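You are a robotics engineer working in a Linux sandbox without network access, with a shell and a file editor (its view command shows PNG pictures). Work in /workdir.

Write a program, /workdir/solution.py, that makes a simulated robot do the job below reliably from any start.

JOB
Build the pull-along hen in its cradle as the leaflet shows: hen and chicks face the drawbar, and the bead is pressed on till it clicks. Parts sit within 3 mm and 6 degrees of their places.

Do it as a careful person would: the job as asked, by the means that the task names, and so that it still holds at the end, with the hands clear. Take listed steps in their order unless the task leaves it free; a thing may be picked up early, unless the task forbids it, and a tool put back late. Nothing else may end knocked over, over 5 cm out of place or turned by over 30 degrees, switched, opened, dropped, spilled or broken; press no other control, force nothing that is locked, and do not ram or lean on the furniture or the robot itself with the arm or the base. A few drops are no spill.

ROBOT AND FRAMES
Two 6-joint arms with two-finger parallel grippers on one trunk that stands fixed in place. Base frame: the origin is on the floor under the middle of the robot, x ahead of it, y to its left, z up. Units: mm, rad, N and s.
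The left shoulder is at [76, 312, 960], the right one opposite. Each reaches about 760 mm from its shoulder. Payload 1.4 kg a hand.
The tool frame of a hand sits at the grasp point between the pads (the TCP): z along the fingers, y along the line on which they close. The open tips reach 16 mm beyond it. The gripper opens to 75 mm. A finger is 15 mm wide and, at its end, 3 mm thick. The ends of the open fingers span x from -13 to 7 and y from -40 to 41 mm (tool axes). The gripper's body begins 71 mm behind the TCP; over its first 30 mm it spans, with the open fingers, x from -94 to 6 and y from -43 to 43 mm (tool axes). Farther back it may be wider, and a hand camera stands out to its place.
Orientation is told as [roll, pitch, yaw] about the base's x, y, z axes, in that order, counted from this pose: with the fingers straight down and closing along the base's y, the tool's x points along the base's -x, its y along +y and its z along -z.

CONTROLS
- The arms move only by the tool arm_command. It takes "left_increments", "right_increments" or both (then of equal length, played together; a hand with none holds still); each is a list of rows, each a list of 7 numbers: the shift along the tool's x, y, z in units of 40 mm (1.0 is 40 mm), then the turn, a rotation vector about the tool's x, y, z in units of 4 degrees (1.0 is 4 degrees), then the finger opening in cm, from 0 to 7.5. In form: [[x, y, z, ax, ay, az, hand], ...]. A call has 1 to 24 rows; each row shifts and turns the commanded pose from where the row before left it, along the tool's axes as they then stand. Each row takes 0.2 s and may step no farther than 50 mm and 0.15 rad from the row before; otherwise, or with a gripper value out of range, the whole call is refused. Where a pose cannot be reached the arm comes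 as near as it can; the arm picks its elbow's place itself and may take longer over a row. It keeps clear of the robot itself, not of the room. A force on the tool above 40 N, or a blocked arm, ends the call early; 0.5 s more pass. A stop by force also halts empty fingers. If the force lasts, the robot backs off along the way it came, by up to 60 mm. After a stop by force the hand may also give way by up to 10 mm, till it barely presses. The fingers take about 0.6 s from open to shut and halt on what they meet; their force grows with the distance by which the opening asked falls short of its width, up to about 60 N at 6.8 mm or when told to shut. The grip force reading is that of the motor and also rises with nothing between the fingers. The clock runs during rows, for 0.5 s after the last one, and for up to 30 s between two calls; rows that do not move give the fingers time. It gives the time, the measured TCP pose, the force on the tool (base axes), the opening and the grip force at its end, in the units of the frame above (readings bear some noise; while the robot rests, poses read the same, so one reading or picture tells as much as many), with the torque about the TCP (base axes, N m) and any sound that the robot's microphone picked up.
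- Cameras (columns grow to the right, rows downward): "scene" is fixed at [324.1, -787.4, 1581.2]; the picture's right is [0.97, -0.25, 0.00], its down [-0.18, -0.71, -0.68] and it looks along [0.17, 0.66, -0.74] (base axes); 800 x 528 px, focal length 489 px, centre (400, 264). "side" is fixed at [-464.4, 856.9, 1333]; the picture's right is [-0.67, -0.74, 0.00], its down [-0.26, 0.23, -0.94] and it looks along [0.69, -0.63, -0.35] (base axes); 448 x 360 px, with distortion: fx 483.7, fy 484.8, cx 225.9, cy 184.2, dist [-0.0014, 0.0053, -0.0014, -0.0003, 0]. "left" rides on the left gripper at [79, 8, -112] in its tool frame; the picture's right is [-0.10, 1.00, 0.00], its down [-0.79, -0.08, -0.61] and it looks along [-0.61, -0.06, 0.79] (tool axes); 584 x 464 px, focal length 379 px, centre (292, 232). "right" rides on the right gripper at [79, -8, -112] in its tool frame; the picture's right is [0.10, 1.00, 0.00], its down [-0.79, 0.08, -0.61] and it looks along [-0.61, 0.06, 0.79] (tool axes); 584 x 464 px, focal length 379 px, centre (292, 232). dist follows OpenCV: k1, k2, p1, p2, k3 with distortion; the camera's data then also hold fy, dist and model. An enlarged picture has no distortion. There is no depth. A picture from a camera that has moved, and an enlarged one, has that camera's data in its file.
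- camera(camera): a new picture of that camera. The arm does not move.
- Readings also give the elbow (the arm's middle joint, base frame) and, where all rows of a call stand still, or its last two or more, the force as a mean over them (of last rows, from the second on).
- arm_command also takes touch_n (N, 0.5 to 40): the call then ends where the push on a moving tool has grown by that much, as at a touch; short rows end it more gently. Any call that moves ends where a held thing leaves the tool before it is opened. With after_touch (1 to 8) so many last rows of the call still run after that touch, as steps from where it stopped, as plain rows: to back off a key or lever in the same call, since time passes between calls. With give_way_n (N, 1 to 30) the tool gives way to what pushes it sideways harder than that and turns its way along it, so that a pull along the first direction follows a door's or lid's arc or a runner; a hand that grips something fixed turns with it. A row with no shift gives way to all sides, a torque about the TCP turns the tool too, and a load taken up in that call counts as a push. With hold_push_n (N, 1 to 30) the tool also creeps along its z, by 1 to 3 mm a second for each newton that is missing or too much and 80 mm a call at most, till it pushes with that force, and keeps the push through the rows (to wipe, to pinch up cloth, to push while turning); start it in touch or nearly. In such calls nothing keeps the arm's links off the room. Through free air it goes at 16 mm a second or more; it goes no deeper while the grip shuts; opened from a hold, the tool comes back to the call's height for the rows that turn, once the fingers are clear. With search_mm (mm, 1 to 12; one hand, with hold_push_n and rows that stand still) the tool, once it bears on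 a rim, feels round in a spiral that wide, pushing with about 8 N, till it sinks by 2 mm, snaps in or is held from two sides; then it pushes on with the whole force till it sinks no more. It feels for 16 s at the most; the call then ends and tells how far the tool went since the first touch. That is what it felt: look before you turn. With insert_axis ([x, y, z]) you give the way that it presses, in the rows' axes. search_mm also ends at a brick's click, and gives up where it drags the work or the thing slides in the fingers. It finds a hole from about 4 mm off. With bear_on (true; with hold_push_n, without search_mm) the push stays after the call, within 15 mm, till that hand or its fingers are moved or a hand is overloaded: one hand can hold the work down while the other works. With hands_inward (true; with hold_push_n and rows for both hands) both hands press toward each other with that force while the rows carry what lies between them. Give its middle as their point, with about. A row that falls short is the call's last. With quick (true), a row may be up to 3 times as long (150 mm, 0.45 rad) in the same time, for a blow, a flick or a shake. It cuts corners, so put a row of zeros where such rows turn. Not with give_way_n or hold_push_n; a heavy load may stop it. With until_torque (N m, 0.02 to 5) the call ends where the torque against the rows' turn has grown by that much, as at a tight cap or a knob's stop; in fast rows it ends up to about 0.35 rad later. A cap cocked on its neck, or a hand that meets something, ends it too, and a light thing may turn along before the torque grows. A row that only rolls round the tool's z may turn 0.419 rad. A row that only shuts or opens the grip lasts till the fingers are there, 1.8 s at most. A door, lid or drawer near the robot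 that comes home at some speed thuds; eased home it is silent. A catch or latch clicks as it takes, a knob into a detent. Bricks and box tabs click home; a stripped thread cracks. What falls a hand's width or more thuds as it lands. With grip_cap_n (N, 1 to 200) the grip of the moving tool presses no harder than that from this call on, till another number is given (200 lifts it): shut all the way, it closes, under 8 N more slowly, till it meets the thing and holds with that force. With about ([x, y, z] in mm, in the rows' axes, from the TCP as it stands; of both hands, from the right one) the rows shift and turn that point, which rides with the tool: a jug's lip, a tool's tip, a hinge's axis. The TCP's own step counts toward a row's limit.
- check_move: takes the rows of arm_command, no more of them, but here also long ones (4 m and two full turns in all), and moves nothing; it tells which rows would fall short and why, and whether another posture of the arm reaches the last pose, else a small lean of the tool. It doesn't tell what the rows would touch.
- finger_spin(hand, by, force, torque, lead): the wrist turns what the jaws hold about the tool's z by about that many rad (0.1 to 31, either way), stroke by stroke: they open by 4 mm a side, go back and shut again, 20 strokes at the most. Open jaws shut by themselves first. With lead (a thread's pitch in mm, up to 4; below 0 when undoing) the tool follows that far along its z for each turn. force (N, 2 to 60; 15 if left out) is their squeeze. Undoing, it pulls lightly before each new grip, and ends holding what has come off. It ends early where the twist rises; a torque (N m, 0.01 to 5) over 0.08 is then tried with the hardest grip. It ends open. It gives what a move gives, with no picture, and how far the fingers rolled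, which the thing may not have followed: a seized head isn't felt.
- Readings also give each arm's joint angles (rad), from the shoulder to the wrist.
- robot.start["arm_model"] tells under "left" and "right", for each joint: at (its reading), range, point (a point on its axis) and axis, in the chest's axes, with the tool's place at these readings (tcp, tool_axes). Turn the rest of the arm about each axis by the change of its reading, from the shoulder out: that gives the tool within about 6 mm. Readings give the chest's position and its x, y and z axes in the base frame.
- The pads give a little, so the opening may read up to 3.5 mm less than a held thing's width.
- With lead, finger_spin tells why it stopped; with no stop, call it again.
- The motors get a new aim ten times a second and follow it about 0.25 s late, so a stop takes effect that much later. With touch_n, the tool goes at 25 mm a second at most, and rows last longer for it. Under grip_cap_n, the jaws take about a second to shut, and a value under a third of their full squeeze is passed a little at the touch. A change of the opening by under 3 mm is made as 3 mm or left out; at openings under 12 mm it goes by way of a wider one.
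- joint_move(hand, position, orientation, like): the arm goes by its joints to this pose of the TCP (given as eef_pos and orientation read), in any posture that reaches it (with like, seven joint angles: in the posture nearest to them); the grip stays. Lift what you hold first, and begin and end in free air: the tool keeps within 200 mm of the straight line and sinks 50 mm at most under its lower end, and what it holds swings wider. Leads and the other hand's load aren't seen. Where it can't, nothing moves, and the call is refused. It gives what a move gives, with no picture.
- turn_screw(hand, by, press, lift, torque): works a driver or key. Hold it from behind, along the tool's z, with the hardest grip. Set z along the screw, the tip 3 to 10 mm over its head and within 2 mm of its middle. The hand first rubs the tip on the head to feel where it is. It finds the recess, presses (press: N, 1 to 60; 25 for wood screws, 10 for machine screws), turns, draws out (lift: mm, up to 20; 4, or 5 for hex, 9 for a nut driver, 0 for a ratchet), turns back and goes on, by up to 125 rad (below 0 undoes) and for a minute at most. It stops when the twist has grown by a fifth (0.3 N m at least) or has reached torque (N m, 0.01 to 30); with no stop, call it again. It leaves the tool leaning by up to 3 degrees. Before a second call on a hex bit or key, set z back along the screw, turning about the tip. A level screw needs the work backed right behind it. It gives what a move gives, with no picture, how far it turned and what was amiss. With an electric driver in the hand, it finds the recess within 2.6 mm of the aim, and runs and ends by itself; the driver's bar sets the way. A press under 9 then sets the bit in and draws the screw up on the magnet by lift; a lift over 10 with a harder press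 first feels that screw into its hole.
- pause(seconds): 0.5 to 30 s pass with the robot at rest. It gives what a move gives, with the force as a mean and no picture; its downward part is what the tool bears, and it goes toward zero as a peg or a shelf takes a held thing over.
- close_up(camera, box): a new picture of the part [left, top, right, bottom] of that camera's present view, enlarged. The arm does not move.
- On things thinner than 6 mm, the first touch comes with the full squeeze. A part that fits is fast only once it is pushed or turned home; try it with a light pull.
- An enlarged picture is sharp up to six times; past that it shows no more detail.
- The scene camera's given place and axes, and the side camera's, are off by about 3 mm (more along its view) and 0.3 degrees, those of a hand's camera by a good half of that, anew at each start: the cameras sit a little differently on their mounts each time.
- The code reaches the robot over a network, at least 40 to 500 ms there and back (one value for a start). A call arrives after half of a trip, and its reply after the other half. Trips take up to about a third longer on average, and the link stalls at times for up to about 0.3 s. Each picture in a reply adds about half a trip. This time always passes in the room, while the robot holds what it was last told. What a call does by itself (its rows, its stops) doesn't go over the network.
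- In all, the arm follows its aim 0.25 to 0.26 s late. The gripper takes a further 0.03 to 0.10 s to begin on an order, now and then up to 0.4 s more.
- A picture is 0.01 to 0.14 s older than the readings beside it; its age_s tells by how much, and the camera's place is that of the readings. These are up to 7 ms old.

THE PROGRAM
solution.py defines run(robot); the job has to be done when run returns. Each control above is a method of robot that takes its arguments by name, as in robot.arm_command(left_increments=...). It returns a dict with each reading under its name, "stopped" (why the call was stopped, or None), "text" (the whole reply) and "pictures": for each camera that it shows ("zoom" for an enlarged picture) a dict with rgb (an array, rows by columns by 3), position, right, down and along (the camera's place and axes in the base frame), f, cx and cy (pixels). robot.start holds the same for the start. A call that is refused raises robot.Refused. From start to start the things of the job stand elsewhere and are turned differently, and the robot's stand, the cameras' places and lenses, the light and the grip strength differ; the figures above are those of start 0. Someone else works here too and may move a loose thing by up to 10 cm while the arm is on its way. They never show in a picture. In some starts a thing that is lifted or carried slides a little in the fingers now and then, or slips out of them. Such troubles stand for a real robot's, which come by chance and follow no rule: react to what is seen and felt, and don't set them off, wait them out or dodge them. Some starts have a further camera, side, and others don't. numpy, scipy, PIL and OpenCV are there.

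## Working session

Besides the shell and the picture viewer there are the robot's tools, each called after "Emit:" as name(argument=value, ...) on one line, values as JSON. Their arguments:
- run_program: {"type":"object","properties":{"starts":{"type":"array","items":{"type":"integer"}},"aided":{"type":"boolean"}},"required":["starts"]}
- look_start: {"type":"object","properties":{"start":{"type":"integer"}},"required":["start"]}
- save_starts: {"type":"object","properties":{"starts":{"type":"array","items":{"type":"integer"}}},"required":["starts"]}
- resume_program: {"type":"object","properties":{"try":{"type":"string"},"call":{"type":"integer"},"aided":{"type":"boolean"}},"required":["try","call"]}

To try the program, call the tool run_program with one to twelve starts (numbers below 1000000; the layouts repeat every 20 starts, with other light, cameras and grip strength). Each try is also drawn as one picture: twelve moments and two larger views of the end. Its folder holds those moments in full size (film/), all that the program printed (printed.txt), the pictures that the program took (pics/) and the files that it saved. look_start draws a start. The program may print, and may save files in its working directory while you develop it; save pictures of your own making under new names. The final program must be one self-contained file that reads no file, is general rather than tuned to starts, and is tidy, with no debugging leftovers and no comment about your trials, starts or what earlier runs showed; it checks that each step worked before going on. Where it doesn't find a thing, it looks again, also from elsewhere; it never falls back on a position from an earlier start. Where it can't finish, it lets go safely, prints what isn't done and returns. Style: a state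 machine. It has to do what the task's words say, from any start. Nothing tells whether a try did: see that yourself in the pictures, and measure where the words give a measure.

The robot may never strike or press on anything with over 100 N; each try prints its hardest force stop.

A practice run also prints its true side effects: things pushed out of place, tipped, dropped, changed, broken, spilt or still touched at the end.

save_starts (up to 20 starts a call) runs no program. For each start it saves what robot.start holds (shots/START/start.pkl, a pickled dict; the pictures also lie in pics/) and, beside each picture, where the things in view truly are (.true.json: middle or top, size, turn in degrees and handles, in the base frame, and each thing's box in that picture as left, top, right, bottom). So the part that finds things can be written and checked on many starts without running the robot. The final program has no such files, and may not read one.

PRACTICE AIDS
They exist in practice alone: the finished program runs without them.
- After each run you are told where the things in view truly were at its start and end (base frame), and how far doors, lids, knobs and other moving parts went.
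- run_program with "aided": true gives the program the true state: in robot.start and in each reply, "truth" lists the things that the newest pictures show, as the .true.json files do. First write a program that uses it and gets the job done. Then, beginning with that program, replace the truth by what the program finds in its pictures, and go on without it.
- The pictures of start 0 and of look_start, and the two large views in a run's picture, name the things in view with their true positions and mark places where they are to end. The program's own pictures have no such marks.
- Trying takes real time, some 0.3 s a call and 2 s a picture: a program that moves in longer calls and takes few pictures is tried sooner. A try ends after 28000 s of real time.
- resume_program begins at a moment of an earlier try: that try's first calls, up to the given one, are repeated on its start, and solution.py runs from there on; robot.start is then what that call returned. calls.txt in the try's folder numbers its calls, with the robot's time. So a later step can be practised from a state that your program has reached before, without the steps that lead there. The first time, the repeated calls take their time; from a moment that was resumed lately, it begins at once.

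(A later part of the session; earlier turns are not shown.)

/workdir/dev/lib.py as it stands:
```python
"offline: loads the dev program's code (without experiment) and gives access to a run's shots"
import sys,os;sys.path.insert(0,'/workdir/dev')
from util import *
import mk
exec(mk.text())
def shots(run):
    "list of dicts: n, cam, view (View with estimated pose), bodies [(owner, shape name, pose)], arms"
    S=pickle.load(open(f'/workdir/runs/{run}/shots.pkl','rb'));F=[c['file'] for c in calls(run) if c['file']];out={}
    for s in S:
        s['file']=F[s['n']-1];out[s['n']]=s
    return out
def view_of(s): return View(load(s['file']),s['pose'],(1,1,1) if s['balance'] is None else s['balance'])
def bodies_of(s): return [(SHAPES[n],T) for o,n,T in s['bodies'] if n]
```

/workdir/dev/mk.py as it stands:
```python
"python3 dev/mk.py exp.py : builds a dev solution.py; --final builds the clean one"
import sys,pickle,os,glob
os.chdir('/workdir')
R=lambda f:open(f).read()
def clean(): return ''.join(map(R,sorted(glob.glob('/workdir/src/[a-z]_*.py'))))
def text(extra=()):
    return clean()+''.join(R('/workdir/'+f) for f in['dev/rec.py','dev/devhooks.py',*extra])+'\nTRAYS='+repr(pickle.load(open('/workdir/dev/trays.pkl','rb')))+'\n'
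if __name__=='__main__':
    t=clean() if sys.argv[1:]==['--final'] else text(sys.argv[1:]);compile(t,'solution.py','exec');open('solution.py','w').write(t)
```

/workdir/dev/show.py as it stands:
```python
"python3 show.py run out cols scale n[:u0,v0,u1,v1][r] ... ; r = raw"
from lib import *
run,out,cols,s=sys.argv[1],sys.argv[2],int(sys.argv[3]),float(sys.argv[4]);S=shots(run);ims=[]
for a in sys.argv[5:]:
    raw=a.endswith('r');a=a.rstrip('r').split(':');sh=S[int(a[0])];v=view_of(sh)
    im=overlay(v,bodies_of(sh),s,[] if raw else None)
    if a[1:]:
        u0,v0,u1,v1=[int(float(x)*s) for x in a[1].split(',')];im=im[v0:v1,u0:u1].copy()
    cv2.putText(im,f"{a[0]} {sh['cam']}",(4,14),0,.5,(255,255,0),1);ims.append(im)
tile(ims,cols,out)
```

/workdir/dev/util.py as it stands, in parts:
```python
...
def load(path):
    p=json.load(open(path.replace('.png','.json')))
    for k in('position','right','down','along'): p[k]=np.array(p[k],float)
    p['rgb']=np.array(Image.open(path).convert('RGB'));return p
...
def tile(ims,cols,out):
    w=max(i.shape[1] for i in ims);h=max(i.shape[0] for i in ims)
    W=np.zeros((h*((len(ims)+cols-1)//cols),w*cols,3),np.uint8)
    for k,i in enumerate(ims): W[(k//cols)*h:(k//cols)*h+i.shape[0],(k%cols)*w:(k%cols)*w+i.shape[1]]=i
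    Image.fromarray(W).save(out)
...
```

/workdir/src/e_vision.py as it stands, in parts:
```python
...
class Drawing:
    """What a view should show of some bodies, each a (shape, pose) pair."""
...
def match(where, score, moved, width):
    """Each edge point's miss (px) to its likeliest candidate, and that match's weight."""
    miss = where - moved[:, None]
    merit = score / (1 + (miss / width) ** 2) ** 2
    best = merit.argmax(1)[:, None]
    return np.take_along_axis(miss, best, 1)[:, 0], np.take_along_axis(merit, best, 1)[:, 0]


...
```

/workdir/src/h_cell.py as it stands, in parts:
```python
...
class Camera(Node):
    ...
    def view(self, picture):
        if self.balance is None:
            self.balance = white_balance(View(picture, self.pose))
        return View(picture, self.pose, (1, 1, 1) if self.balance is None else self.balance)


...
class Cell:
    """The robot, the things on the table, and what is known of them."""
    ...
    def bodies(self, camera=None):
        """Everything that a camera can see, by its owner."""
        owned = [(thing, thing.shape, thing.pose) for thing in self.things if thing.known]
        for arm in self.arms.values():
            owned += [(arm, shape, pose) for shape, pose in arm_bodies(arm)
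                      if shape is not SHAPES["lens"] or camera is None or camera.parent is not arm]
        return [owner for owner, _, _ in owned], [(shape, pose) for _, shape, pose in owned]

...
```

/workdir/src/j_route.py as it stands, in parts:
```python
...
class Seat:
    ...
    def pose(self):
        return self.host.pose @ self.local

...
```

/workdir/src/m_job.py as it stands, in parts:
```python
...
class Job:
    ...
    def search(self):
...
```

```bash
cd /workdir && sed -n 1,58p runs/034_start0/log.txt | grep -i "bead\|bar" | cut -c1-170; grep -n "bead" runs/034_start0/log.txt | sed -n '14,24p' | cut -c1-170; cd dev; python3 show.py 034_start0 /tmp/a.png 3 0.6 144 145 147 191 192 193
```

```text
    #5 left bar exp 158 cnt 158 sup 1.00 sure 1.00 det 0.87 d [-0.82 -1.53  0.03 -0.42  0.4   1.74] sd [0.2  0.14 0.54] wide
    #5 left bar exp 156 cnt 158 sup 1.00 sure 1.00 det 0.86 d [-0.04 -0.03  0.04 -0.41  0.41  0.  ] sd [0.2  0.14 0.54] wide
    #5 left bar exp 139 cnt 91 sup 0.65 sure 0.65 det 0.51 d [ 1.29  0.68 -0.27  0.93  0.23  3.68] sd [0.51 0.27 1.37] wide
    #5 left bar exp 120 cnt 66 sup 0.55 sure 0.55 det 0.40 d [ 1.41 -1.08  2.31 -1.45  0.21  0.14] sd [1.61 0.26 0.58] wide
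    #5 left bar exp 115 cnt 76 sup 0.64 sure 0.64 det 0.49 d [ 2.78 -0.09  6.45  2.29 -0.07 -1.19] sd [1.17 0.2  0.4 ] wide
    #10 right bead exp 29 cnt 26 sup 0.79 sure 0.89 det 0.52 d [-0.89 -0.91 -0.02 -0.03  0.21  0.1 ] sd [1.08 0.76 3.66] wide
    #10 right bead exp 41 cnt 31 sup 0.76 sure 0.85 det 0.78 d [-1.7   0.27  1.27 -0.39  0.24  0.98] sd [3.55 0.8  0.97] wide
    #10 right bead exp 41 cnt 31 sup 0.76 sure 0.85 det 0.78 d [ 1.69 -0.27  1.27  0.39 -0.24  0.98] sd [3.55 0.8  0.97] wide
    #10 right bead exp 46 cnt 27 sup 0.61 sure 0.74 det 0.50 d [ 0.35  0.08 -1.3  -0.21 -0.15 -0.61] sd [3.53 0.81 0.97] wide
    #10 right bead exp 46 cnt 26 sup 0.60 sure 0.75 det 0.49 d [-0.33 -0.11 -1.29  0.11  0.12 -0.75] sd [3.52 0.83 0.97] wide
    #10 right bead exp 34 cnt 26 sup 0.79 sure 0.89 det 0.50 d [-0.93 -0.05  0.14 -0.1   0.23  0.07] sd [1.08 0.76 3.66] wide
    #10 right bead exp 33 cnt 24 sup 0.62 sure 0.81 det 0.49 d [-0.84  1.32  1.06 -0.11 -0.06 -0.15] sd [1.04 2.39 2.75] wide
    #10 right bead exp 41 cnt 30 sup 0.79 sure 0.88 det 0.79 d [-0.87  0.15  1.44  0.21  0.04 -0.11] sd [1.04 3.47 1.25] wide
    #10 right bead exp 51 cnt 37 sup 0.73 sure 0.73 det 0.53 d [-0.27 -0.14  0.8  -0.1   0.36  0.35] sd [1.02 3.59 0.72] wide
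    #10 right bead exp 50 cnt 18 sup 0.42 sure 0.42 det 0.32 d [-2.7  -0.63  2.12  0.16 -0.28 -0.14] sd [1.01 2.86 2.46] wide
    #10 right bead exp 37 cnt 22 sup 0.59 sure 0.59 det 0.31 d [-2.41 -0.44  0.62 -0.33 -0.21 -0.18] sd [1.05 1.26 3.54] wide
    #10 right bead exp 44 cnt 33 sup 0.73 sure 0.73 det 0.41 d [-0.63  0.18  0.12  0.44 -0.05  0.77] sd [1.04 0.69 3.57] wide
    #10 right bead exp 42 cnt 22 sup 0.50 sure 0.79 det 0.38 d [-0.54 -0.02 -0.22 -0.36 -0.15 -0.33] sd [1.06 2.4  2.79] wide
    #10 right bead exp 37 cnt 23 sup 0.68 sure 0.87 det 0.64 d [-0.56 -0.01 -0.92 -0.36 -0.23 -0.06] sd [1.09 3.51 1.22] wide
    #10 right bead exp 37 cnt 24 sup 0.73 sure 0.87 det 0.58 d [-0.09  0.09 -0.64 -0.14 -0.53 -0.08] sd [1.05 3.72 0.71] wide
    #10 right bead exp 33 cnt 22 sup 0.69 sure 0.69 det 0.49 d [-2.24  0.48 -1.25 -0.32 -0.16 -0.66] sd [1.1  2.83 2.46] wide
    #10 right bead exp 35 cnt 23 sup 0.70 sure 0.88 det 0.45 d [-0.91  0.18  0.03 -0.21  0.09  0.05] sd [1.11 1.3  3.48] wide
   found [('cradle', [549.3, -102.2, 796.8], np.float64(-0.2)), ('tray1', [575.8, 335.3, 739.8], np.float64(18.5)), ('tray2', [633.9, -456.2, 740.1], np.float64(-9.1)), (
50:    #10 right bead exp 37 cnt 23 sup 0.68 sure 0.87 det 0.64 d [-0.56 -0.01 -0.92 -0.36 -0.23 -0.06] sd [1.09 3.51 1.22] wide
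51:    #10 right bead exp 37 cnt 24 sup 0.73 sure 0.87 det 0.58 d [-0.09  0.09 -0.64 -0.14 -0.53 -0.08] sd [1.05 3.72 0.71] wide
52:    #10 right bead exp 33 cnt 22 sup 0.69 sure 0.69 det 0.49 d [-2.24  0.48 -1.25 -0.32 -0.16 -0.66] sd [1.1  2.83 2.46] wide
53:    #10 right bead exp 35 cnt 23 sup 0.70 sure 0.88 det 0.45 d [-0.91  0.18  0.03 -0.21  0.09  0.05] sd [1.11 1.3  3.48] wide
58:   found [('cradle', [549.3, -102.2, 796.8], np.float64(-0.2)), ('tray1', [575.8, 335.3, 739.8], np.float64(18.5)), ('tray2', [633.9, -456.2, 740.1], np.float64(-9.1))
657:CHECKPOINT 504 bead
659:   -> bead right cost 14.6 grip w 22.4 dir [ 0.59 -0.23 -0.77]
660:== reach [bead] call 504 pic 144 cpu 107
661:    #145 right bead exp 24 cnt 19 sup 0.76 sure 0.80 det 0.76 d [ 3.17  9.97 -4.37 -0.6   0.66 -0.79] sd [1.17 0.74 0.6 ] 
662:== grasp [bead] call 508 pic 145 cpu 109
664:    #146 right bead exp 35 cnt 22 sup 0.61 sure 0.81 det 0.51 d [ 0.17 -0.56  0.01  0.21 -0.78 -2.31] sd [1.14 0.67 0.36] 
```

View /tmp/a.png

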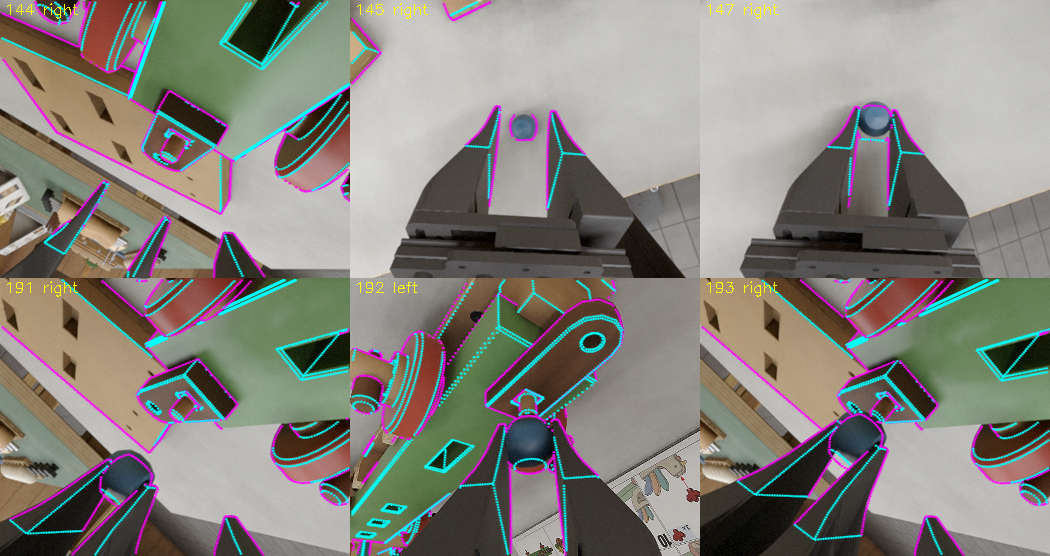

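```bash
cd /workdir && cat > dev/v <<'EOF'
#!/usr/bin/env python3
"dev/v RUN a b [f] : log between calls a and b; f = with fits"
import sys,re,glob
L=open(glob.glob(f'/workdir/runs/{sys.argv[1]}*')[0]+'/log.txt').read().split('\n');a,b=int(sys.argv[2]),int(sys.argv[3]);n=0
for l in L:
    m=re.match(r'== (\w+) \[(.*)\] call (\d+) pic (\d+)',l)
    if m: n=int(m[3]);l=f'= {m[1]} {n} p{m[4]}'
    if a<=n<=b and not l.startswith('CHECKP') and (not l.startswith('    #') or sys.argv[4:] and re.search(sys.argv[4],l)):
        l=re.sub(r'(\d\.\d)\d+' if not l.startswith('    #') else r'(?<!sup )(?<!sure )(?<!det )(\d\.\d)\d+',r'\1',l);l=re.sub(r' +',' ',l).replace('[ ','[').replace(' ]',']');l=re.sub(r'-?0\.0?(?=[] ])(?<![1-9]0\.)(?<![1-9]0\.0)','0',l);print(l[:170])
EOF
chmod +x dev/v; dev/v 034_start2 225 300; dev/v 034_start2 1225 1305 | grep -v "judge.*True"
```

```text
= check 225 p76
 judge front right wheel True [0.9 0.1 -0.6 0.1 -0.1 -0.2]
= choose 227 p78
 -> front left wheel left cost 1.5 grip w 55.8 dir [0.7 0 -0.7]
= reach 227 p78
= grasp 231 p79
 in hand [-0.6 0 0.9 -0.1 0.3 -0.2] gap 53.3 width 55.8
= route 240 p81
 -> front left wheel left cost 0.6 put front left wheel [0 0 0 -12. 0 0]
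= approach 240 p81
 watch [-66.2 3.3 16.0 -0.3 -0.1 -0.4] hold [-0.3 0 0.1 -0.6 0 0] ch [-0.2 0.4 0]
= line_up 245 p83
 watch [-46.3 -0.4 0.8 -0.4 0 0] hold [0.4 0.1 0 -0.8 0 0] ch [-0.3 0.5 0]
= enter 247 p85
 advance F 0 -> [-40.6 -1.0 -0.9 0 0.3 0] read [-4.1 2.9 0.7]
 watch [-40.7 -0.3 -0.8 -0.1 0.3 -0.1] hold [0.1 0 0 -0.9 0 -0.1] ch [-0.1 0.1 0]
= push 251 p87
 advance F 1.5 -> [-34.8 0.6 0.6 0 -0.6 0.4] read [-0.8 -0.6 0.1]
 advance F 1.5 -> [-29.9 0.4 0.4 0 -0.3 0.5] read [-3.5 2.1 0.1]
 advance F 1.5 -> [-25.0 0.1 0.4 0 -0.2 0.5] read [-3.4 3.1 0.4]
 advance F 1.5 -> [-20.8 0.5 0.2 0 -0.4 0.1] read [-3.3 2. 1.3]
 advance F 1.5 -> [-15.6 0.1 0.3 0.1 -0.1 0.1] read [-4. 3.9 -0.5]
 advance F 1.5 -> [-10.2 0.2 0.4 0.1 -0.4 0.3] read [-4.4 2.7 -0.4]
 advance F 1.5 -> [-5.0 0.3 0.1 0 -0.5 0.2] read [-3.9 2.1 -0.7]
 advance F 1.5 -> [0.3 0.4 0.1 -0.1 -0.6 0.3] read [-4. 2.7 0.3]
 watch [-0.3 -0.1 0.4 -0.1 -0.7 0.7] hold [0 0 0 -0.8 -0.1 0] ch [0.3 0.4 0]
= release 261 p89
= check 264 p89
 judge front left wheel False [-1.5 0.1 -0.6 -0.4 0.1 0.3]
CHECK: the front left wheel does not sit well
= recover 266 p91
= choose 266 p91
 -> front left wheel right cost 1.3 grip w 55.8 dir [0.5 0.1 -0.7]
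= reach 266 p91
= grasp 271 p92
 in hand [-0.3 0 -0.3 0 0.4 -0.1] gap 54.4 width 55.8
= route 281 p94
 -> front left wheel right cost 0.4 put front left wheel [0 0 0 -12. 0 0]
= approach 281 p94
 watch [-59.5 3.2 16.6 0.2 0.1 -0.1] hold [0 0 0 -0.2 0 -0.1] ch [0.6 0 0]
= line_up 287 p96
 watch [-48.2 -0.3 0.4 -0.3 0.1 -0.2] hold [0.3 -0.1 0 -0.4 -0.1 -0.5] ch [0.4 0 0]
= enter 289 p98
 advance F 0 -> [-38.8 0.6 -0.4 0 0.2 0.4] read [0.4 0.2 0.3]
 watch [-39.0 -0.1 -0.5 0 0.2 0.6] hold [0.1 0 0 -0.4 -0.1 -0.2] ch [0.3 0.2 0]
= push 293 p100
 advance F 1.5 -> [-31.9 0.7 0.5 0.2 -0.8 0] read [-3.7 -2.7 0.4]
 advance F 1.5 -> [-26.2 0.5 0 0.1 -0.7 0] read [-3.8 -3. 0.3]
 advance F 1.5 -> [-19.4 0.4 0.2 0.2 -0.6 -0.1] read [-4.4 -3.2 -0.7]
 advance F 1.5 -> [-13.4 0.4 0 0.2 -0.7 0] read [-4.1 -4. -0.1]
 advance F 1.5 -> [-7.2 0.3 0.3 0.2 -0.7 0] read [-1.4 0 -1.3]
 advance F 1.5 -> [-1.3 0.3 0 0.3 -0.6 0] read [-4. -3.1 0.6]
 advance F 1.5 -> [1.0 -0.1 0 0.1 -0.3 0] read [-6.4 -3.2 1.6]
 watch [0.2 -0.2 0.4 0.2 0 0.3] hold [0 0 0 -0.5 0 -0.3] ch [0.4 0 0]
= line_up 1225 p360
 watch [0.2 -2.2 19.8 -0.2 -0.3 0.1] hold [0 0.6 1.5 0.4 0 0.7] ch [0.8 -0.6 0]
= enter 1227 p362
 advance F 0 -> [-0.1 0.3 8.1 0.1 0 -0.1] read [4.4 -0.8 -0.2]
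 watch [-0.7 0.1 7.6 0 0.2 -0.1] hold [0 0.6 1.4 0.4 0.1 0.6] ch [0.7 -0.5 0]
= push 1234 p364
 advance F 1.5 -> [0 -0.6 0.7 -0.1 0.2 0] read [-1.6 0.1 2.]
 advance F 1.5 -> [0.3 -0.8 0.3 -0.1 0.2 0.1] read [-3.6 0.3 0.6]
 watch [-0.2 -0.3 0.6 -0.2 0.3 0.2] hold [0 0.6 1.6 0.4 0.2 0.7] ch [0.6 -0.6 0]
= release 1238 p366
= check 1241 p366
= choose 1243 p368
 -> third chick right cost 1.3 grip w 14.0 dir [0 0.1 -0.9]
= reach 1243 p368
= grasp 1248 p369
 in hand [0 0 0.9 -0.5 -0.3 0] gap 13.2 width 14.0
= route 1257 p371
 -> third chick right cost 1.1 put third chick [0 0 0 0 0 0]
= approach 1257 p371
 watch [13.7 -20.2 28.5 -0.9 -3.4 -2.1] hold [0.2 0.2 0.8 -0.1 -0.4 0] ch [0.5 -0.8 0]
= line_up 1262 p373
 watch [0 -2.0 21.0 0.1 0.1 -0.4] hold [0.2 0.2 0.6 0 -0.5 0] ch [0.4 -0.7 0]
= enter 1265 p375
 advance F 0 -> [0.4 -0.2 10.9 0 -0.3 0] read [-0.1 -0.4 1.7]
 watch [0.2 -0.2 11.2 0 -0.3 0] hold [0.2 0.2 0.8 -0.2 -0.5 0.1] ch [0.2 -0.6 0]
= push 1269 p377
 advance F 1.5 -> [0.1 -0.7 6.5 -0.2 -0.1 0] read [-0.1 0.2 1.1]
 advance F 1.5 -> [0.6 -0.8 1.7 -0.2 -0.1 0] read [-1.9 0 2.2]
 advance F 1.5 -> [0.5 -0.6 -0.8 0 0 0] read [-5.7 0.7 3.2]
 watch [0.2 -0.5 -0.4 -0.1 0.1 -0.2] hold [0.2 0.1 0.9 -0.3 -0.5 0] ch [0 -0.5 0]
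= release 1274 p379
= check 1277 p379
= choose 1279 p381
= inspect 1279 p381
INSPECT: the wheel is not where it was
= recover 1281 p383
= search 1281 p383
= choose 1291 p391
 -> front left wheel left cost 1.3 grip w 55.8 dir [0.6 -0.1 -0.7]
= reach 1291 p391
= grasp 1295 p392
 in hand [4.9 0 -11.1 0.1 -12.9 0.6] gap 53.1 width 55.8
= route 1304 p394
 -> front left wheel left cost 0.6 put front left wheel [0 0 0 0 0 0]
= approach 1304 p394
APPROACH: the left arm has no clear way
= recover 1305 p394
Not done: front left wheel
```

```bash
cd /workdir && dev/v 034_start2 1279 1292 "#3" | head -30; cd dev;  python3 show.py 034_start2 /tmp/a.png 2 0.9 382 383
```

```text
= choose 1279 p381
= inspect 1279 p381
 #382 scene chassis exp 827 cnt 30 sup 0.57 sure 0.90 det 0.73 d [0.2 0 0.1 0 0 0] sd [0.3 0.1 0.4] 
 #382 scene chassis exp 827 cnt 28 sup 0.55 sure 0.90 det 0.72 d [0 0.1 0.4 0 0.1 0] sd [0.9 0.3 1.4] 
 #382 scene wheel exp 21 cnt 24 sup 1.00 sure 1.00 det 0.81 d [-0.9 0 -0.3 -0.2 -0.2 0.5] sd [0.4 0.2 0.5] 
 judge front right wheel True [0.6 0 -0.8 0 -0.6 0.4]
 #383 scene chassis exp 610 cnt 73 sup 0.60 sure 0.81 det 0.67 d [0.1 0 0 0 0.1 0] sd [0.3 0.1 0.4] 
 #383 scene chassis exp 610 cnt 81 sup 0.64 sure 0.81 det 0.68 d [-0.1 0 0.4 0 0.1 0] sd [0.9 0.3 1.4] 
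 #383 scene wheel exp 105 cnt 45 sup 0.43 sure 0.46 det 0.38 d [-0.7 0.1 -0.4 -0.3 -0.3 0.2] sd [0.3 0.1 0.5] 
 #383 scene wheel exp 105 cnt 50 sup 0.48 sure 0.45 det 0.40 d [-0.9 0 -0.5 -1.4 0 -0.1] sd [1.7 0.6 2.7] 
INSPECT: the wheel is not where it was
= recover 1281 p383
= search 1281 p383
 #384 scene wheel exp 39 cnt 17 sup 0.37 sure 0.47 det 0.33 d [-0.6 0 -0.3 0 -1.4 0.6] sd [0.5 0.3 0.7] 
 #384 scene wheel exp 39 cnt 13 sup 0.31 sure 0.44 det 0.35 d [-1.1 0 -0.8 0.1 -0.1 0.3] sd [1.9 0.8 3.1] 
 #385 scene wheel exp 74 cnt 31 sup 0.44 sure 0.47 det 0.25 d [1.7 -1.6 1.9 0 -0.1 3.7] sd [1.4 1.5 3.2] wide
 #385 scene wheel exp 74 cnt 5 sup 0.09 sure 0.05 det 0.02 d [0 2.3 2.5 0 0 -0.7] sd [3.3 1.5 1.5] wide
 #385 scene wheel exp 74 cnt 6 sup 0.10 sure 0.01 det 0.03 d [-0.6 -1.7 -3.6 0 0 0.9] sd [3.3 1.4 1.5] wide
 #385 scene wheel exp 72 cnt 25 sup 0.35 sure 0.53 det 0.21 d [0.9 -0.5 0.7 0 0 1.6] sd [1.4 1.5 3.2] wide
 #385 scene wheel exp 72 cnt 28 sup 0.38 sure 0.52 det 0.20 d [-0.9 0.5 0.8 0 0 1.7] sd [1.4 1.5 3.2] wide
 #386 scene wheel exp 81 cnt 15 sup 0.20 sure 0.30 det 0.12 d [-5.2 -1.0 3.4 0.1 -0.5 0.6] sd [2.1 0.2 3.0] wide
 #387 scene wheel exp 83 cnt 26 sup 0.32 sure 0.28 det 0.16 d [-1.7 1.5 1.5 0 -0.8 -3.0] sd [0.5 2.0 3.2] wide
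 #387 scene wheel exp 77 cnt 5 sup 0.09 sure 0.02 det 0.03 d [-3.5 6.1 2.5 0 0 -1.9] sd [3.3 2.2 0.6] wide
 #387 scene wheel exp 77 cnt 6 sup 0.11 sure 0.01 det 0.03 d [-3.5 -6.0 -2.7 0 0 2.0] sd [3.3 2.2 0.6] wide
 #387 scene wheel exp 82 cnt 21 sup 0.23 sure 0.20 det 0.11 d [-0.5 -4.4 -2.6 0 -0.6 -4.6] sd [0.6 2.0 3.2] wide
 #387 scene wheel exp 82 cnt 24 sup 0.26 sure 0.19 det 0.15 d [0.4 4.0 -2.3 0 0.6 -3.4] sd [0.5 2.0 3.2] wide
 #388 scene wheel exp 126 cnt 43 sup 0.35 sure 0.38 det 0.19 d [-0.8 -3.2 1.3 -0.2 0.2 -0.6] sd [1.4 1.3 2.9] wide
 #388 scene wheel exp 165 cnt 40 sup 0.25 sure 0.18 det 0.11 d [-3.5 -9.6 -2.9 0 -0.2 -0.3] sd [2.8 1.2 1.3] wide
 #388 scene wheel exp 165 cnt 40 sup 0.25 sure 0.18 det 0.11 d [-3.5 9.6 2.9 0 0.3 0.2] sd [2.8 1.2 1.3] wide
 #388 scene wheel exp 125 cnt 43 sup 0.33 sure 0.37 det 0.18 d [0.3 -0.4 0.7 -0.2 0 -0.6] sd [1.5 1.3 2.9] wide
```

View /tmp/a.png

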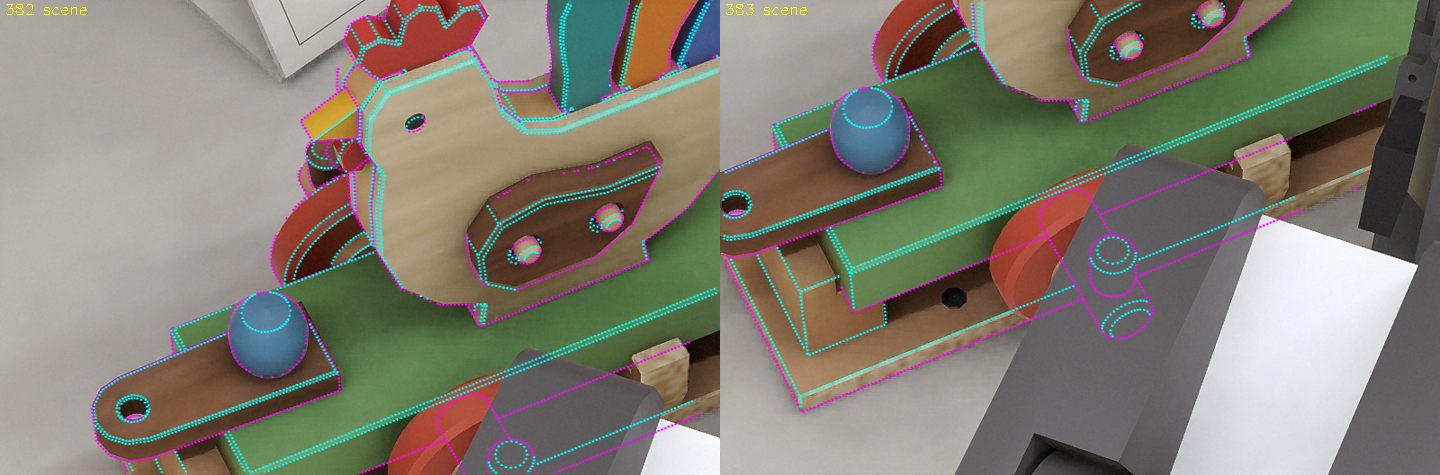

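```bash
cd /workdir/dev && cat > t13.py <<'EOF'
from lib import *
class R: Refused=Exception
ims=[]
for st,cam in((2,'scene'),(0,'side'),(8,'scene'),(1,'scene')):
    r=R();r.start=pickle.load(open(f'/workdir/shots/{st}/start.pkl','rb'));cell=Cell(r)
    if cam not in cell.cameras: continue
    c=cell.cameras[cam];v=c.view(r.start['pictures'][cam]);o,b=cell.bodies(c);D=Drawing(v,b)
    m=(D.face>0).astype(np.uint8);im=np.clip(v.rgb,0,255).astype(np.uint8).copy()
    cv2.drawContours(im,cv2.findContours(m,cv2.RETR_LIST,cv2.CHAIN_APPROX_NONE)[0],-1,(255,0,255),1);ims.append(cv2.resize(im,(660,int(660*im.shape[0]/im.shape[1]))));print(st,c.pose[:3,3].round())
tile(ims,2,'/tmp/a.png')
for st in range(20):
    s=pickle.load(open(f'/workdir/shots/{st}/start.pkl','rb'));print(st,np.round(s['pictures']['scene']['position']).astype(int).tolist(),'side' in s['pictures'],end='; ')
EOF
python3 t13.py
```

```text
2 [ -68.  267. 1723.]
0 [-464.  857. 1333.]
8 [ 437. 1134. 1599.]
1 [ 371.  786. 1497.]
0 [324, -787, 1581] True; 1 [371, 786, 1497] True; 2 [-68, 267, 1723] True; 3 [140, 493, 1725] True; 4 [262, 588, 1684] True; 5 [926, 1043, 1584] True; 6 [126, 448, 1759] True; 7 [779, 607, 1618] True; 8 [437, 1134, 1599] True; 9 [137, 948, 2171] True; 10 [-270, -547, 1968] True; 11 [41, 343, 1760] True; 12 [281, -781, 1646] True; 13 [467, 771, 1524] True; 14 [362, 786, 1475] True; 15 [389, -868, 1500] True; 16 [-41, 301, 1743] True; 17 [229, 1050, 1700] True; 18 [170, 444, 1648] True; 19 [423, -898, 1504] True; 
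```

View /tmp/a.png

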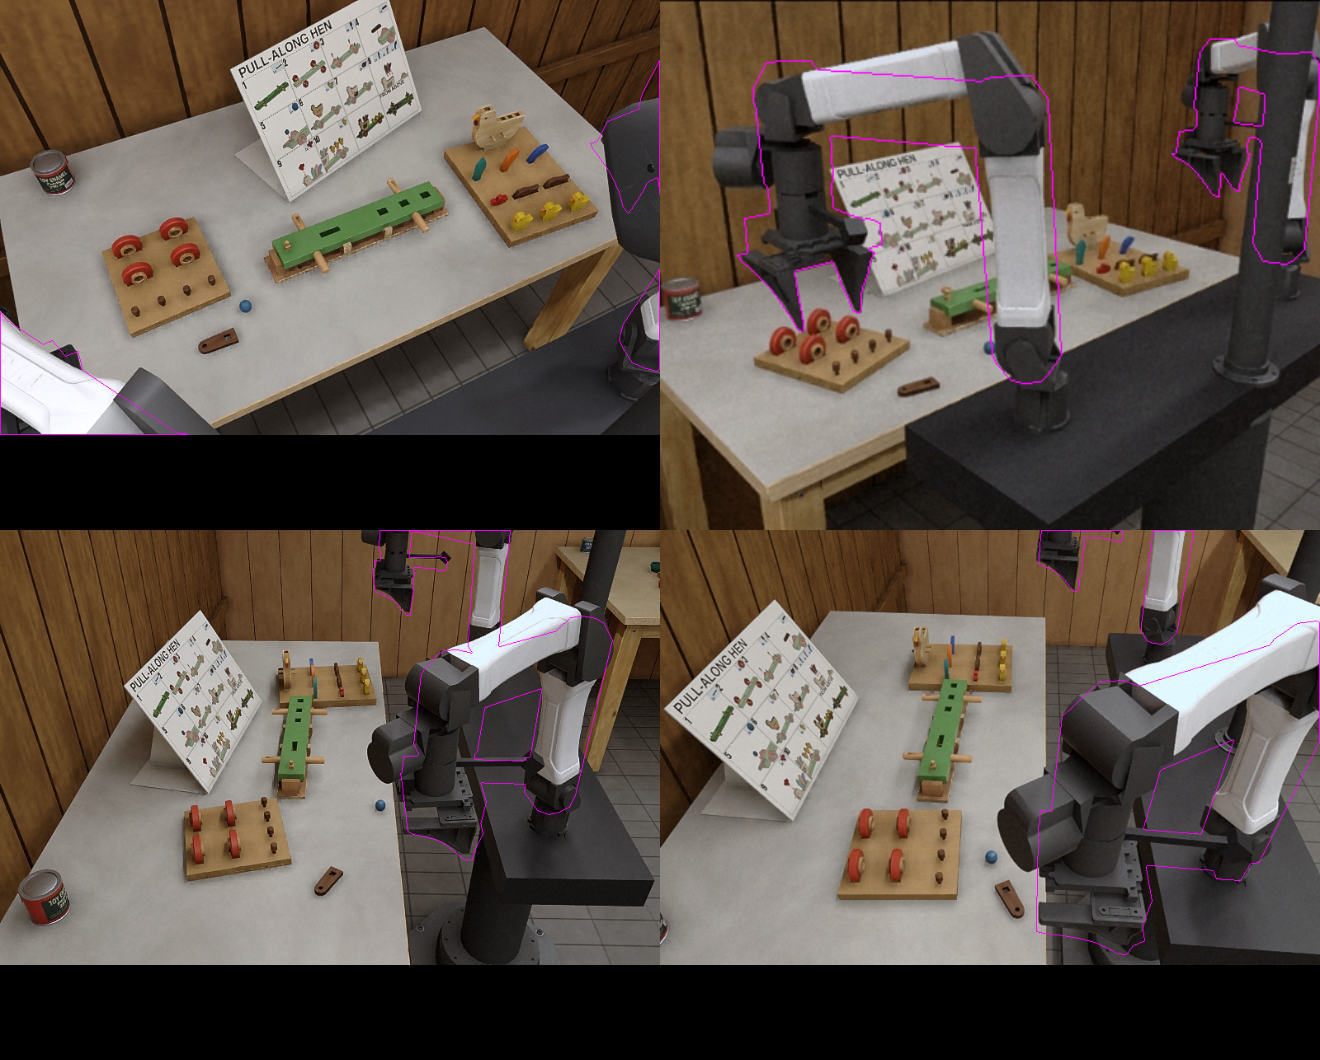

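```bash
cd /workdir && dev/v 034_start8 268 520 | grep -v "^= \(line_up\|enter\|route\|reach\|grasp\)" | sed -E 's/ read.*//' | cut -c1-120
```

```text
 -> rear right linchpin left cost 12.4 put rear left linchpin PERCH [0 0 0 0 0 0]
= approach 276 p96
 watch [2.3 -9.5 40.2 -1.6 -0.7 -0.4] hold [-1.0 0.6 0 0.6 0.6 0] ch [0.2 0.2 0]
 watch [1.2 0.3 10.4 -0.3 0 0.1] hold [-0.7 0.5 0 0.5 0.4 0] ch [0.1 0.2 0]
 bear right 26.0 miss [-0.6 -0.6 0.6] z 797.0 dir [0.2 0.3 -0.8]
 watch [1.4 0.7 10.4 -0.2 0.1 0] hold [-0.7 0.5 0 0.5 0.5 0] ch [-0.3 0.4 0]
 advance F 2.0 -> [-0.6 0.5 0.2 -0.1 0.2 -0.2]
 watch [-0.2 0 1.8 -0.3 0.3 -0.3] hold [-0.7 0.5 0 0.4 0.5 0] ch [-0.4 0.4 0]
= push 295 p102
 advance F 1.5 -> [1.4 1.3 -0.1 -0.2 -0.2 0.1]
 watch [0.5 -0.1 0.4 -0.1 0 0] hold [-0.7 0.5 0 0.4 0.6 0] ch [0 0.9 0]
= release 297 p103
= check 300 p103
 judge rear left linchpin True [0 0 0.4 0.2 0 0]
= choose 303 p104
 -> rear right linchpin right cost 5.7 grip w 13.0 dir [0.4 0 -0.9]
 bear left 26.0 miss [-1.1 1.5 -2.6] z 793.8 dir [0.1 -0.1 -0.9]
 in hand [0.4 0.2 0.2 0.5 0.6 -0.2] gap 11.5 width 13.0
 -> rear right linchpin right cost 6.7 put rear right linchpin [0 0 4. 0 0 -12.]
= approach 325 p107
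 watch [5.3 2.0 48. -0.2 -2.5 0.4] hold [0.3 -0.1 0 -0.4 -0.4 0] ch [0 0.2 0]
 watch [1.3 0.7 26.0 0.1 0.2 0] hold [0.3 -0.1 -0.1 -0.5 -0.2 0] ch [-0.3 0.3 0]
 bear left 26.0 miss [-0.9 -0.2 -1.9] z 794.5 dir [0.1 -0.1 -0.9]
 watch [1.3 0.8 26.3 0.1 0.1 0] hold [0.2 -0.1 -0.1 -0.5 -0.3 0] ch [-0.1 0.3 0]
 advance F 2.0 -> [0.4 -0.2 18.9 0 -0.1 -0.2]
 watch [0.1 -0.2 19.8 0 0 -0.2] hold [0.2 -0.1 -0.2 -0.5 -0.1 0] ch [0 0.2 0]
 watch [0.9 -0.1 28.9 0 0 0] hold [0.2 0 -0.2 -0.5 0 0.1] ch [0 0.3 0]
 advance F 2.0 -> [0.8 0 18.5 0 -0.2 0]
 watch [0.4 -0.3 19.7 0 0 -0.2] hold [0.1 0 -0.2 -0.5 0.1 0.1] ch [0.1 0.3 0]
 watch [0.9 -0.6 25.7 0 0.2 -0.2] hold [0 0 -0.2 -0.5 0.4 0.1] ch [0.4 0.5 0]
 advance F 2.0 -> [2.0 1.2 18.6 0.2 -0.1 0.2]
 watch [1.8 0.6 19.5 0.3 0 0] hold [0 0 -0.3 -0.4 0.6 0.1] ch [0.4 0.6 0]
 watch [-2.0 0.1 23.4 0.1 0.5 0] hold [0 0 -0.4 -0.4 0.8 0.1] ch [0.8 0.7 0]
 advance F 2.0 -> [-0.6 0.1 18.7 0 -0.1 0.1]
 watch [-0.6 0.1 20.2 0 -0.3 0] hold [-0.1 0 -0.4 -0.4 0.9 0.2] ch [0.7 0.5 0]
 watch [-1.0 0 25.8 -0.1 0.2 -0.3] hold [0 0 -0.4 -0.3 1.0 0.2] ch [1.1 0.6 0]
 advance F 2.0 -> [1.4 1.5 19.3 0.1 -0.4 0.1]
 watch [1.6 1.1 19.9 -0.3 -0.3 0.3] hold [0 0 -0.5 -0.3 1. 0.3] ch [0.7 0.4 0]
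 watch [0.5 0.1 25.0 0 0 0.2] hold [0 0.1 -0.6 -0.2 1.1 0.4] ch [0.3 0.3 0]
 advance F 2.0 -> [0.1 -0.8 18.1 0 0 0]
 watch [0.9 -1.5 19.2 -0.1 0.2 -0.4] hold [0 0 -0.6 -0.2 1.2 0.4] ch [-0.1 0.4 0]
ENTER: the pin does not go in
= recover 384 p123
 -> rear right linchpin right cost 9.3 put rear right linchpin [0 0 0 0 2.5 0]
= approach 386 p123
 watch [-5.4 -2.0 29.9 -0.1 7.9 -0.6] hold [-5.7 -0.2 1.1 -0.2 7.3 0] ch [-0.8 0.3 0]
 -> rear right linchpin right cost 7.7 put rear right linchpin [0 0 0 0 2.5 0]
= approach 390 p125
 watch [-5.5 -2.0 30.2 -0.1 8.1 -0.6] hold [0 0 0.2 0 0.2 0.1] ch [-0.2 -0.1 0]
 watch [0.6 -1.9 26.3 -0.2 2.4 -0.1] hold [0.2 0 0.1 0 0.2 0.2] ch [-0.3 -0.1 0]
 bear left 26.0 miss [-1.1 -0.5 -1.8] z 794.6 dir [0.1 -0.1 -0.9]
 watch [0.8 -1.9 26.3 -0.1 2.5 0] hold [0.3 0 0.1 0 0.2 0.2] ch [-0.5 0 0]
 advance F 2.0 -> [1.7 -0.8 18.6 -0.1 1.9 0]
 watch [0.8 -1.1 19.5 0 2.2 -0.3] hold [0.3 0.2 0 0.2 0.4 0.3] ch [0 0.1 0]
 watch [0.9 -0.6 25.6 0 2.3 -0.1] hold [0.3 0.2 0 0.3 0.5 0.3] ch [-0.4 0.3 0]
 advance F 2.0 -> [0.8 0.2 19.3 -0.1 2.5 0]
 watch [-0.1 0.2 19.7 0 2.8 -0.1] hold [0.4 0.2 0 0.4 0.6 0.3] ch [0.1 0.2 0]
 watch [0.9 0.1 26.0 -0.1 2.4 0] hold [0.3 0.2 -0.2 0.2 0.8 0.3] ch [-0.2 0.3 0]
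 advance F 2.0 -> [4.9 0.3 18.7 -0.1 1.7 0]
 watch [4.4 0.4 18.9 0.2 1.5 -0.1] hold [0.5 0.5 -0.3 0.6 0.6 0.3] ch [0.1 0.2 0]
 watch [0.4 -0.6 27.7 0 2.4 -0.1] hold [0.4 0.5 -0.4 0.6 0.7 0.4] ch [-0.2 0.4 0]
 advance F 2.0 -> [6.1 0.5 19.8 0 0.8 0]
 watch [6.1 0.6 20.4 0.5 0.9 0] hold [0.2 0.7 -0.6 0.9 0.9 0.5] ch [-0.2 0.4 0]
 watch [4.2 0.5 28.3 0.2 2.0 0.2] hold [0.1 0.8 -0.6 1.3 1. 0.6] ch [-0.8 0.8 0]
 advance F 2.0 -> [1.1 1.2 20. 0 1.9 0]
 watch [2.7 1.2 21.2 0.2 2.1 -0.1] hold [-0.1 0.8 -0.8 1.3 1.3 0.6] ch [-1.2 0.6 0]
 watch [1.5 0.5 26.6 0 2.4 0.2] hold [-0.1 0.7 -0.7 1.2 1.4 0.7] ch [-2.1 0.5 0]
 advance F 2.0 -> [1.1 -0.6 20.2 0.1 1.3 0]
 watch [1.7 0 21.5 0.4 1.5 0] hold [-0.4 0.7 -0.9 1.3 1.7 0.7] ch [-1.6 0.2 0]
ENTER: the pin does not go in
= recover 460 p141
 -> rear right linchpin right cost 10.3 put rear right linchpin [0 0 0 0 2.5 0]
= approach 462 p141
 watch [-12.3 -1.5 33.4 -0.5 25.3 -0.5] hold [-12.8 -0.3 1.9 -0.6 23.3 -0.7] ch [-2.6 0.4 0]
 -> rear right linchpin right cost 10.0 put rear right linchpin [0 0 8. 0 0 0]
= approach 466 p143
 watch [-1.2 0.6 40.1 1.6 1.7 -1.6] hold [0.2 0 1.6 -0.1 -0.2 0] ch [-2.2 0.6 0]
 watch [-3.6 -1.1 24.9 -0.3 1.1 -0.1] hold [-0.4 -0.1 1.4 -0.3 0.6 -0.1] ch [-1.7 0.4 0]
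 bear left 26.0 miss [0.4 -0.4 -1.5] z 795.0 dir [0.1 -0.1 -0.9]
 watch [-4.0 -1.1 25.1 -0.2 1.2 -0.3] hold [-0.3 0 1.4 -0.2 0.7 -0.2] ch [-1.4 0.3 0]
 advance F 2.0 -> [-0.4 0.3 16.0 0 0 0]
 watch [-1.2 0 16.6 0.1 0 0] hold [-0.3 0 1.4 -0.2 0.7 -0.2] ch [-0.6 0.4 0]
= push 488 p149
 advance F 1.5 -> [0.6 -0.4 14.7 0 -0.2 0]
 advance F 1.5 -> [1.2 0 14.5 0 -0.4 0]
 advance F 3 -> [1.6 -0.4 13.7 0.1 -0.6 -0.1]
 advance F 5 -> [2.2 -0.5 13.3 0 -0.6 -0.2]
 advance F 8 -> [2.1 0 11.7 0 -0.6 0]
 advance F 8 -> [2.3 0 11.5 0.1 -0.6 -0.1]
 advance F 12 -> [1.7 -0.3 9.6 0.1 -0.7 -0.1]
 advance F 12 -> [1.8 -0.2 9.4 0.1 -0.7 -0.1]
 watch [1.3 0 10.6 0 -0.9 -0.1] hold [-0.2 0 1.4 -0.2 0.7 -0.2] ch [0 0 0]
 advance F 17 -> [0.2 -0.2 8.1 0 -0.1 0]
 watch [1.3 -0.1 10.2 0 -0.6 -0.2] hold [-0.2 0 1.4 -0.2 0.7 -0.2] ch [0 0 0]
 advance F 22 -> [0 0.1 6.9 0 0 0]
 watch [1.5 -0.3 10.4 -0.3 -0.7 -0.2] hold [-0.2 0 1.4 -0.2 0.7 -0.2] ch [0 0 0]
 advance F 27 -> [-0.4 1. 5.3 0.3 0 0.2]
 watch [1.5 -0.6 10.3 -2.5 -0.8 0] hold [-0.3 0 1.4 -0.2 0.7 -0.2] ch [0 0 0]
PUSH: the right arm was stopped: stopped in row 7 (right hand): the arm was blocked (hand on something outside); the com
= recover 504 p153
= release 504 p153
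= check 506 p153
 judge rear right linchpin None [0 0 7.0 0 0 0]
= tamp 508 p155
 bear right 5.0 miss [0.6 0.7 1.9] z 816.8 dir [0.2 0.1 -0.9]
 bear right 8.0 miss [0.5 0.8 1.2] z 816.1 dir [0.2 0.1 -0.9]
 bear right 12.0 miss [-3.0 -1.2 -3.4] z 811.5 dir [0.2 0.1 -0.9]
 bear right 17.0 miss [-3.3 -1.8 -3.1] z 807.3 dir [0.2 0.1 -0.9]
 bear right 22.0 miss [-2.9 -2.3 -3.0] z 803.2 dir [0.2 0.1 -0.9]
```

```bash
cd /workdir && dev/v 034_start8 325 345 "#11[2-5]" | grep "#\|watch" | cut -c1-130; cd dev; python3 show.py 034_start8 /tmp/a.png 2 1.15 114r 114 115r 115
```

```text
 watch [5.3 2.0 48. -0.2 -2.5 0.4] hold [0.3 -0.1 0 -0.4 -0.4 0] ch [0 0.2 0]
 watch [1.3 0.7 26.0 0.1 0.2 0] hold [0.3 -0.1 -0.1 -0.5 -0.2 0] ch [-0.3 0.3 0]
 #112 right chassis exp 85 cnt 54 sup 1.00 sure 1.00 det 0.64 d [0.1 0.1 0.3 0 0 -0.1] sd [0.2 0.1 0.3] 
 #112 right pin exp 35 cnt 34 sup 1.00 sure 1.00 det 0.91 d [0 0 0 0 0 0] sd [0.5 0.1 0.3] 
 watch [1.3 0.8 26.3 0.1 0.1 0] hold [0.2 -0.1 -0.1 -0.5 -0.3 0] ch [-0.1 0.3 0]
 #113 right chassis exp 60 cnt 59 sup 1.00 sure 1.00 det 0.79 d [0.1 0 -1.0 0 0 0] sd [0.2 0 0.4] 
 #113 right pin exp 22 cnt 22 sup 1.00 sure 1.00 det 0.84 d [0 0 -0.1 0 0.2 0] sd [0.7 0.1 0.3] 
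 watch [0.1 -0.2 19.8 0 0 -0.2] hold [0.2 -0.1 -0.2 -0.5 -0.1 0] ch [0 0.2 0]
```

View /tmp/a.png

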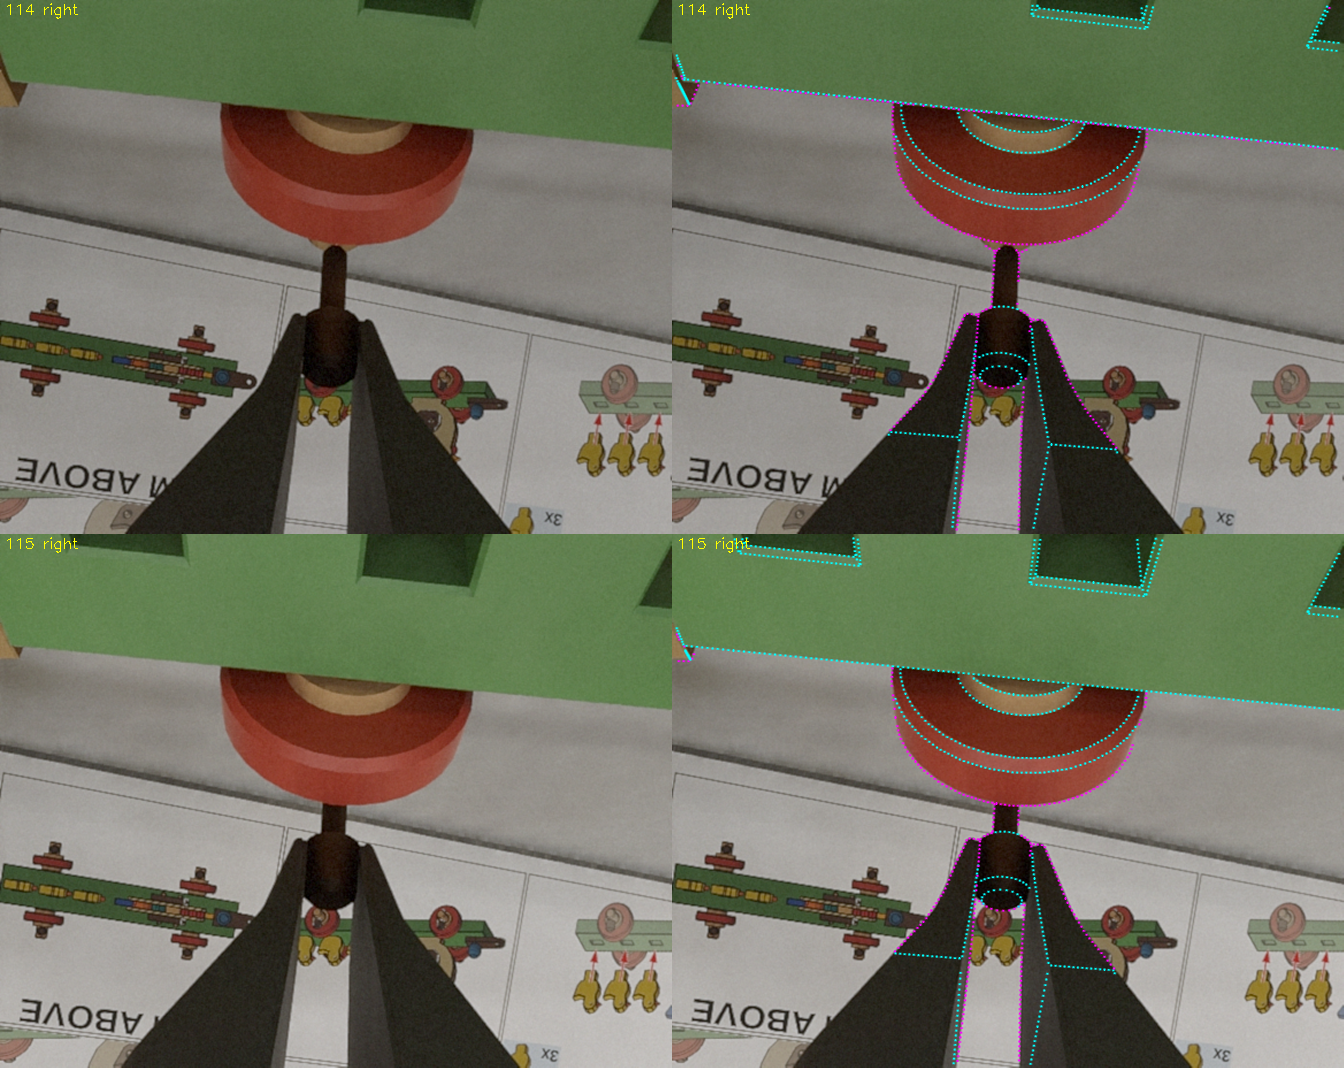

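```bash
cd /workdir && cat > dev/entries.py <<'EOF'
"entry attempts by seat"
import sys,glob,re,collections,numpy as np
R=collections.defaultdict(list)
for run in sys.argv[2:]:
  for d in sorted(glob.glob(f'/workdir/runs/{run}*')):
    L=[l for l in open(d+'/log.txt') if not l.startswith('    #')];put=''
    for i,l in enumerate(L):
        if '-> ' in l and ' put ' in l: put=re.search(r'put (.*?) \[',l)[1]+' '+re.search(r'(left|right) cost',l)[1][0];n=0
        if l.startswith('== enter'):
            j=next((k for k in range(i+1,len(L)) if L[k].startswith('==')),len(L)-1);w=[x for x in L[i:j] if 'watch' in x];n+=1
            if w:
                v=np.fromstring(re.search(r'\[(.*?)\]',w[0])[1],sep=' ')[:3];ax=0 if 'wheel' in put or 'wing' in put else 2
                R[put].append((n,L[j].startswith('== push'),np.delete(v,ax)))
for k,v in sorted(R.items()):
    first=[x for x in v if x[0]==1]
    print(f'{k:32s} first {sum(x[1] for x in first)}/{len(first)} all {sum(x[1] for x in v)}/{len(v)}',' '.join(f"{'+' if x[1] else 'X'}({x[2][0]:.1f},{x[2][1]:.1f})" for x in v if x[0]<=2) if re.search(sys.argv[1],k) else '')
EOF
python3 dev/entries.py pin 034 033 | cut -c1-250
```

```text
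bead l                           first 2/10 all 3/41 
blue feather r                   first 2/2 all 2/2 
comb r                           first 1/2 all 2/3 
drawbar l                        first 4/4 all 4/4 
first chick r                    first 2/2 all 2/2 
front left linchpin l            first 5/5 all 5/5 +(-0.7,0.3) +(-1.5,-0.4) +(0.0,0.3) +(-0.3,0.1) +(-0.4,-0.5)
front left wheel PERCH l         first 3/4 all 4/5 
front left wheel l               first 4/4 all 4/4 
front left wheel r               first 1/1 all 1/1 
front right linchpin l           first 4/5 all 5/7 +(0.7,0.2) X(0.8,0.2) X(-0.2,0.4) +(0.1,-0.6) +(-0.1,-0.8) +(0.5,-0.9)
front right wheel l              first 4/4 all 4/4 
hen r                            first 3/3 all 3/3 
left wing l                      first 2/2 all 2/2 
orange feather r                 first 1/2 all 2/3 
rear left linchpin PERCH l       first 2/2 all 2/2 +(-0.5,0.1) +(-0.2,0.0)
rear left linchpin l             first 4/4 all 4/4 +(-0.5,0.1) +(-0.0,-0.0) +(0.2,1.2) +(-0.3,0.3)
rear left linchpin r             first 1/1 all 1/1 +(-1.0,-0.1)
rear left wheel PERCH l          first 2/2 all 2/2 
rear left wheel l                first 4/4 all 4/4 
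rear right linchpin r            first 4/8 all 5/25 +(0.8,-0.9) +(0.7,-0.5) X(-1.8,0.0) X(-0.8,-0.3) X(-2.2,-0.1) X(-0.8,-0.6) X(0.1,-0.3) X(0.5,-0.4) X(0.9,-1.1) X(-0.1,0.2) +(-1.2,0.1) +(0.5,0.4)
rear right wheel PERCH r         first 1/1 all 1/1 
rear right wheel r               first 4/4 all 4/4 
right wing l                     first 1/3 all 3/5 
second chick r                   first 2/2 all 2/2 
teal feather r                   first 2/2 all 2/2 
third chick r                    first 2/2 all 2/2 
```

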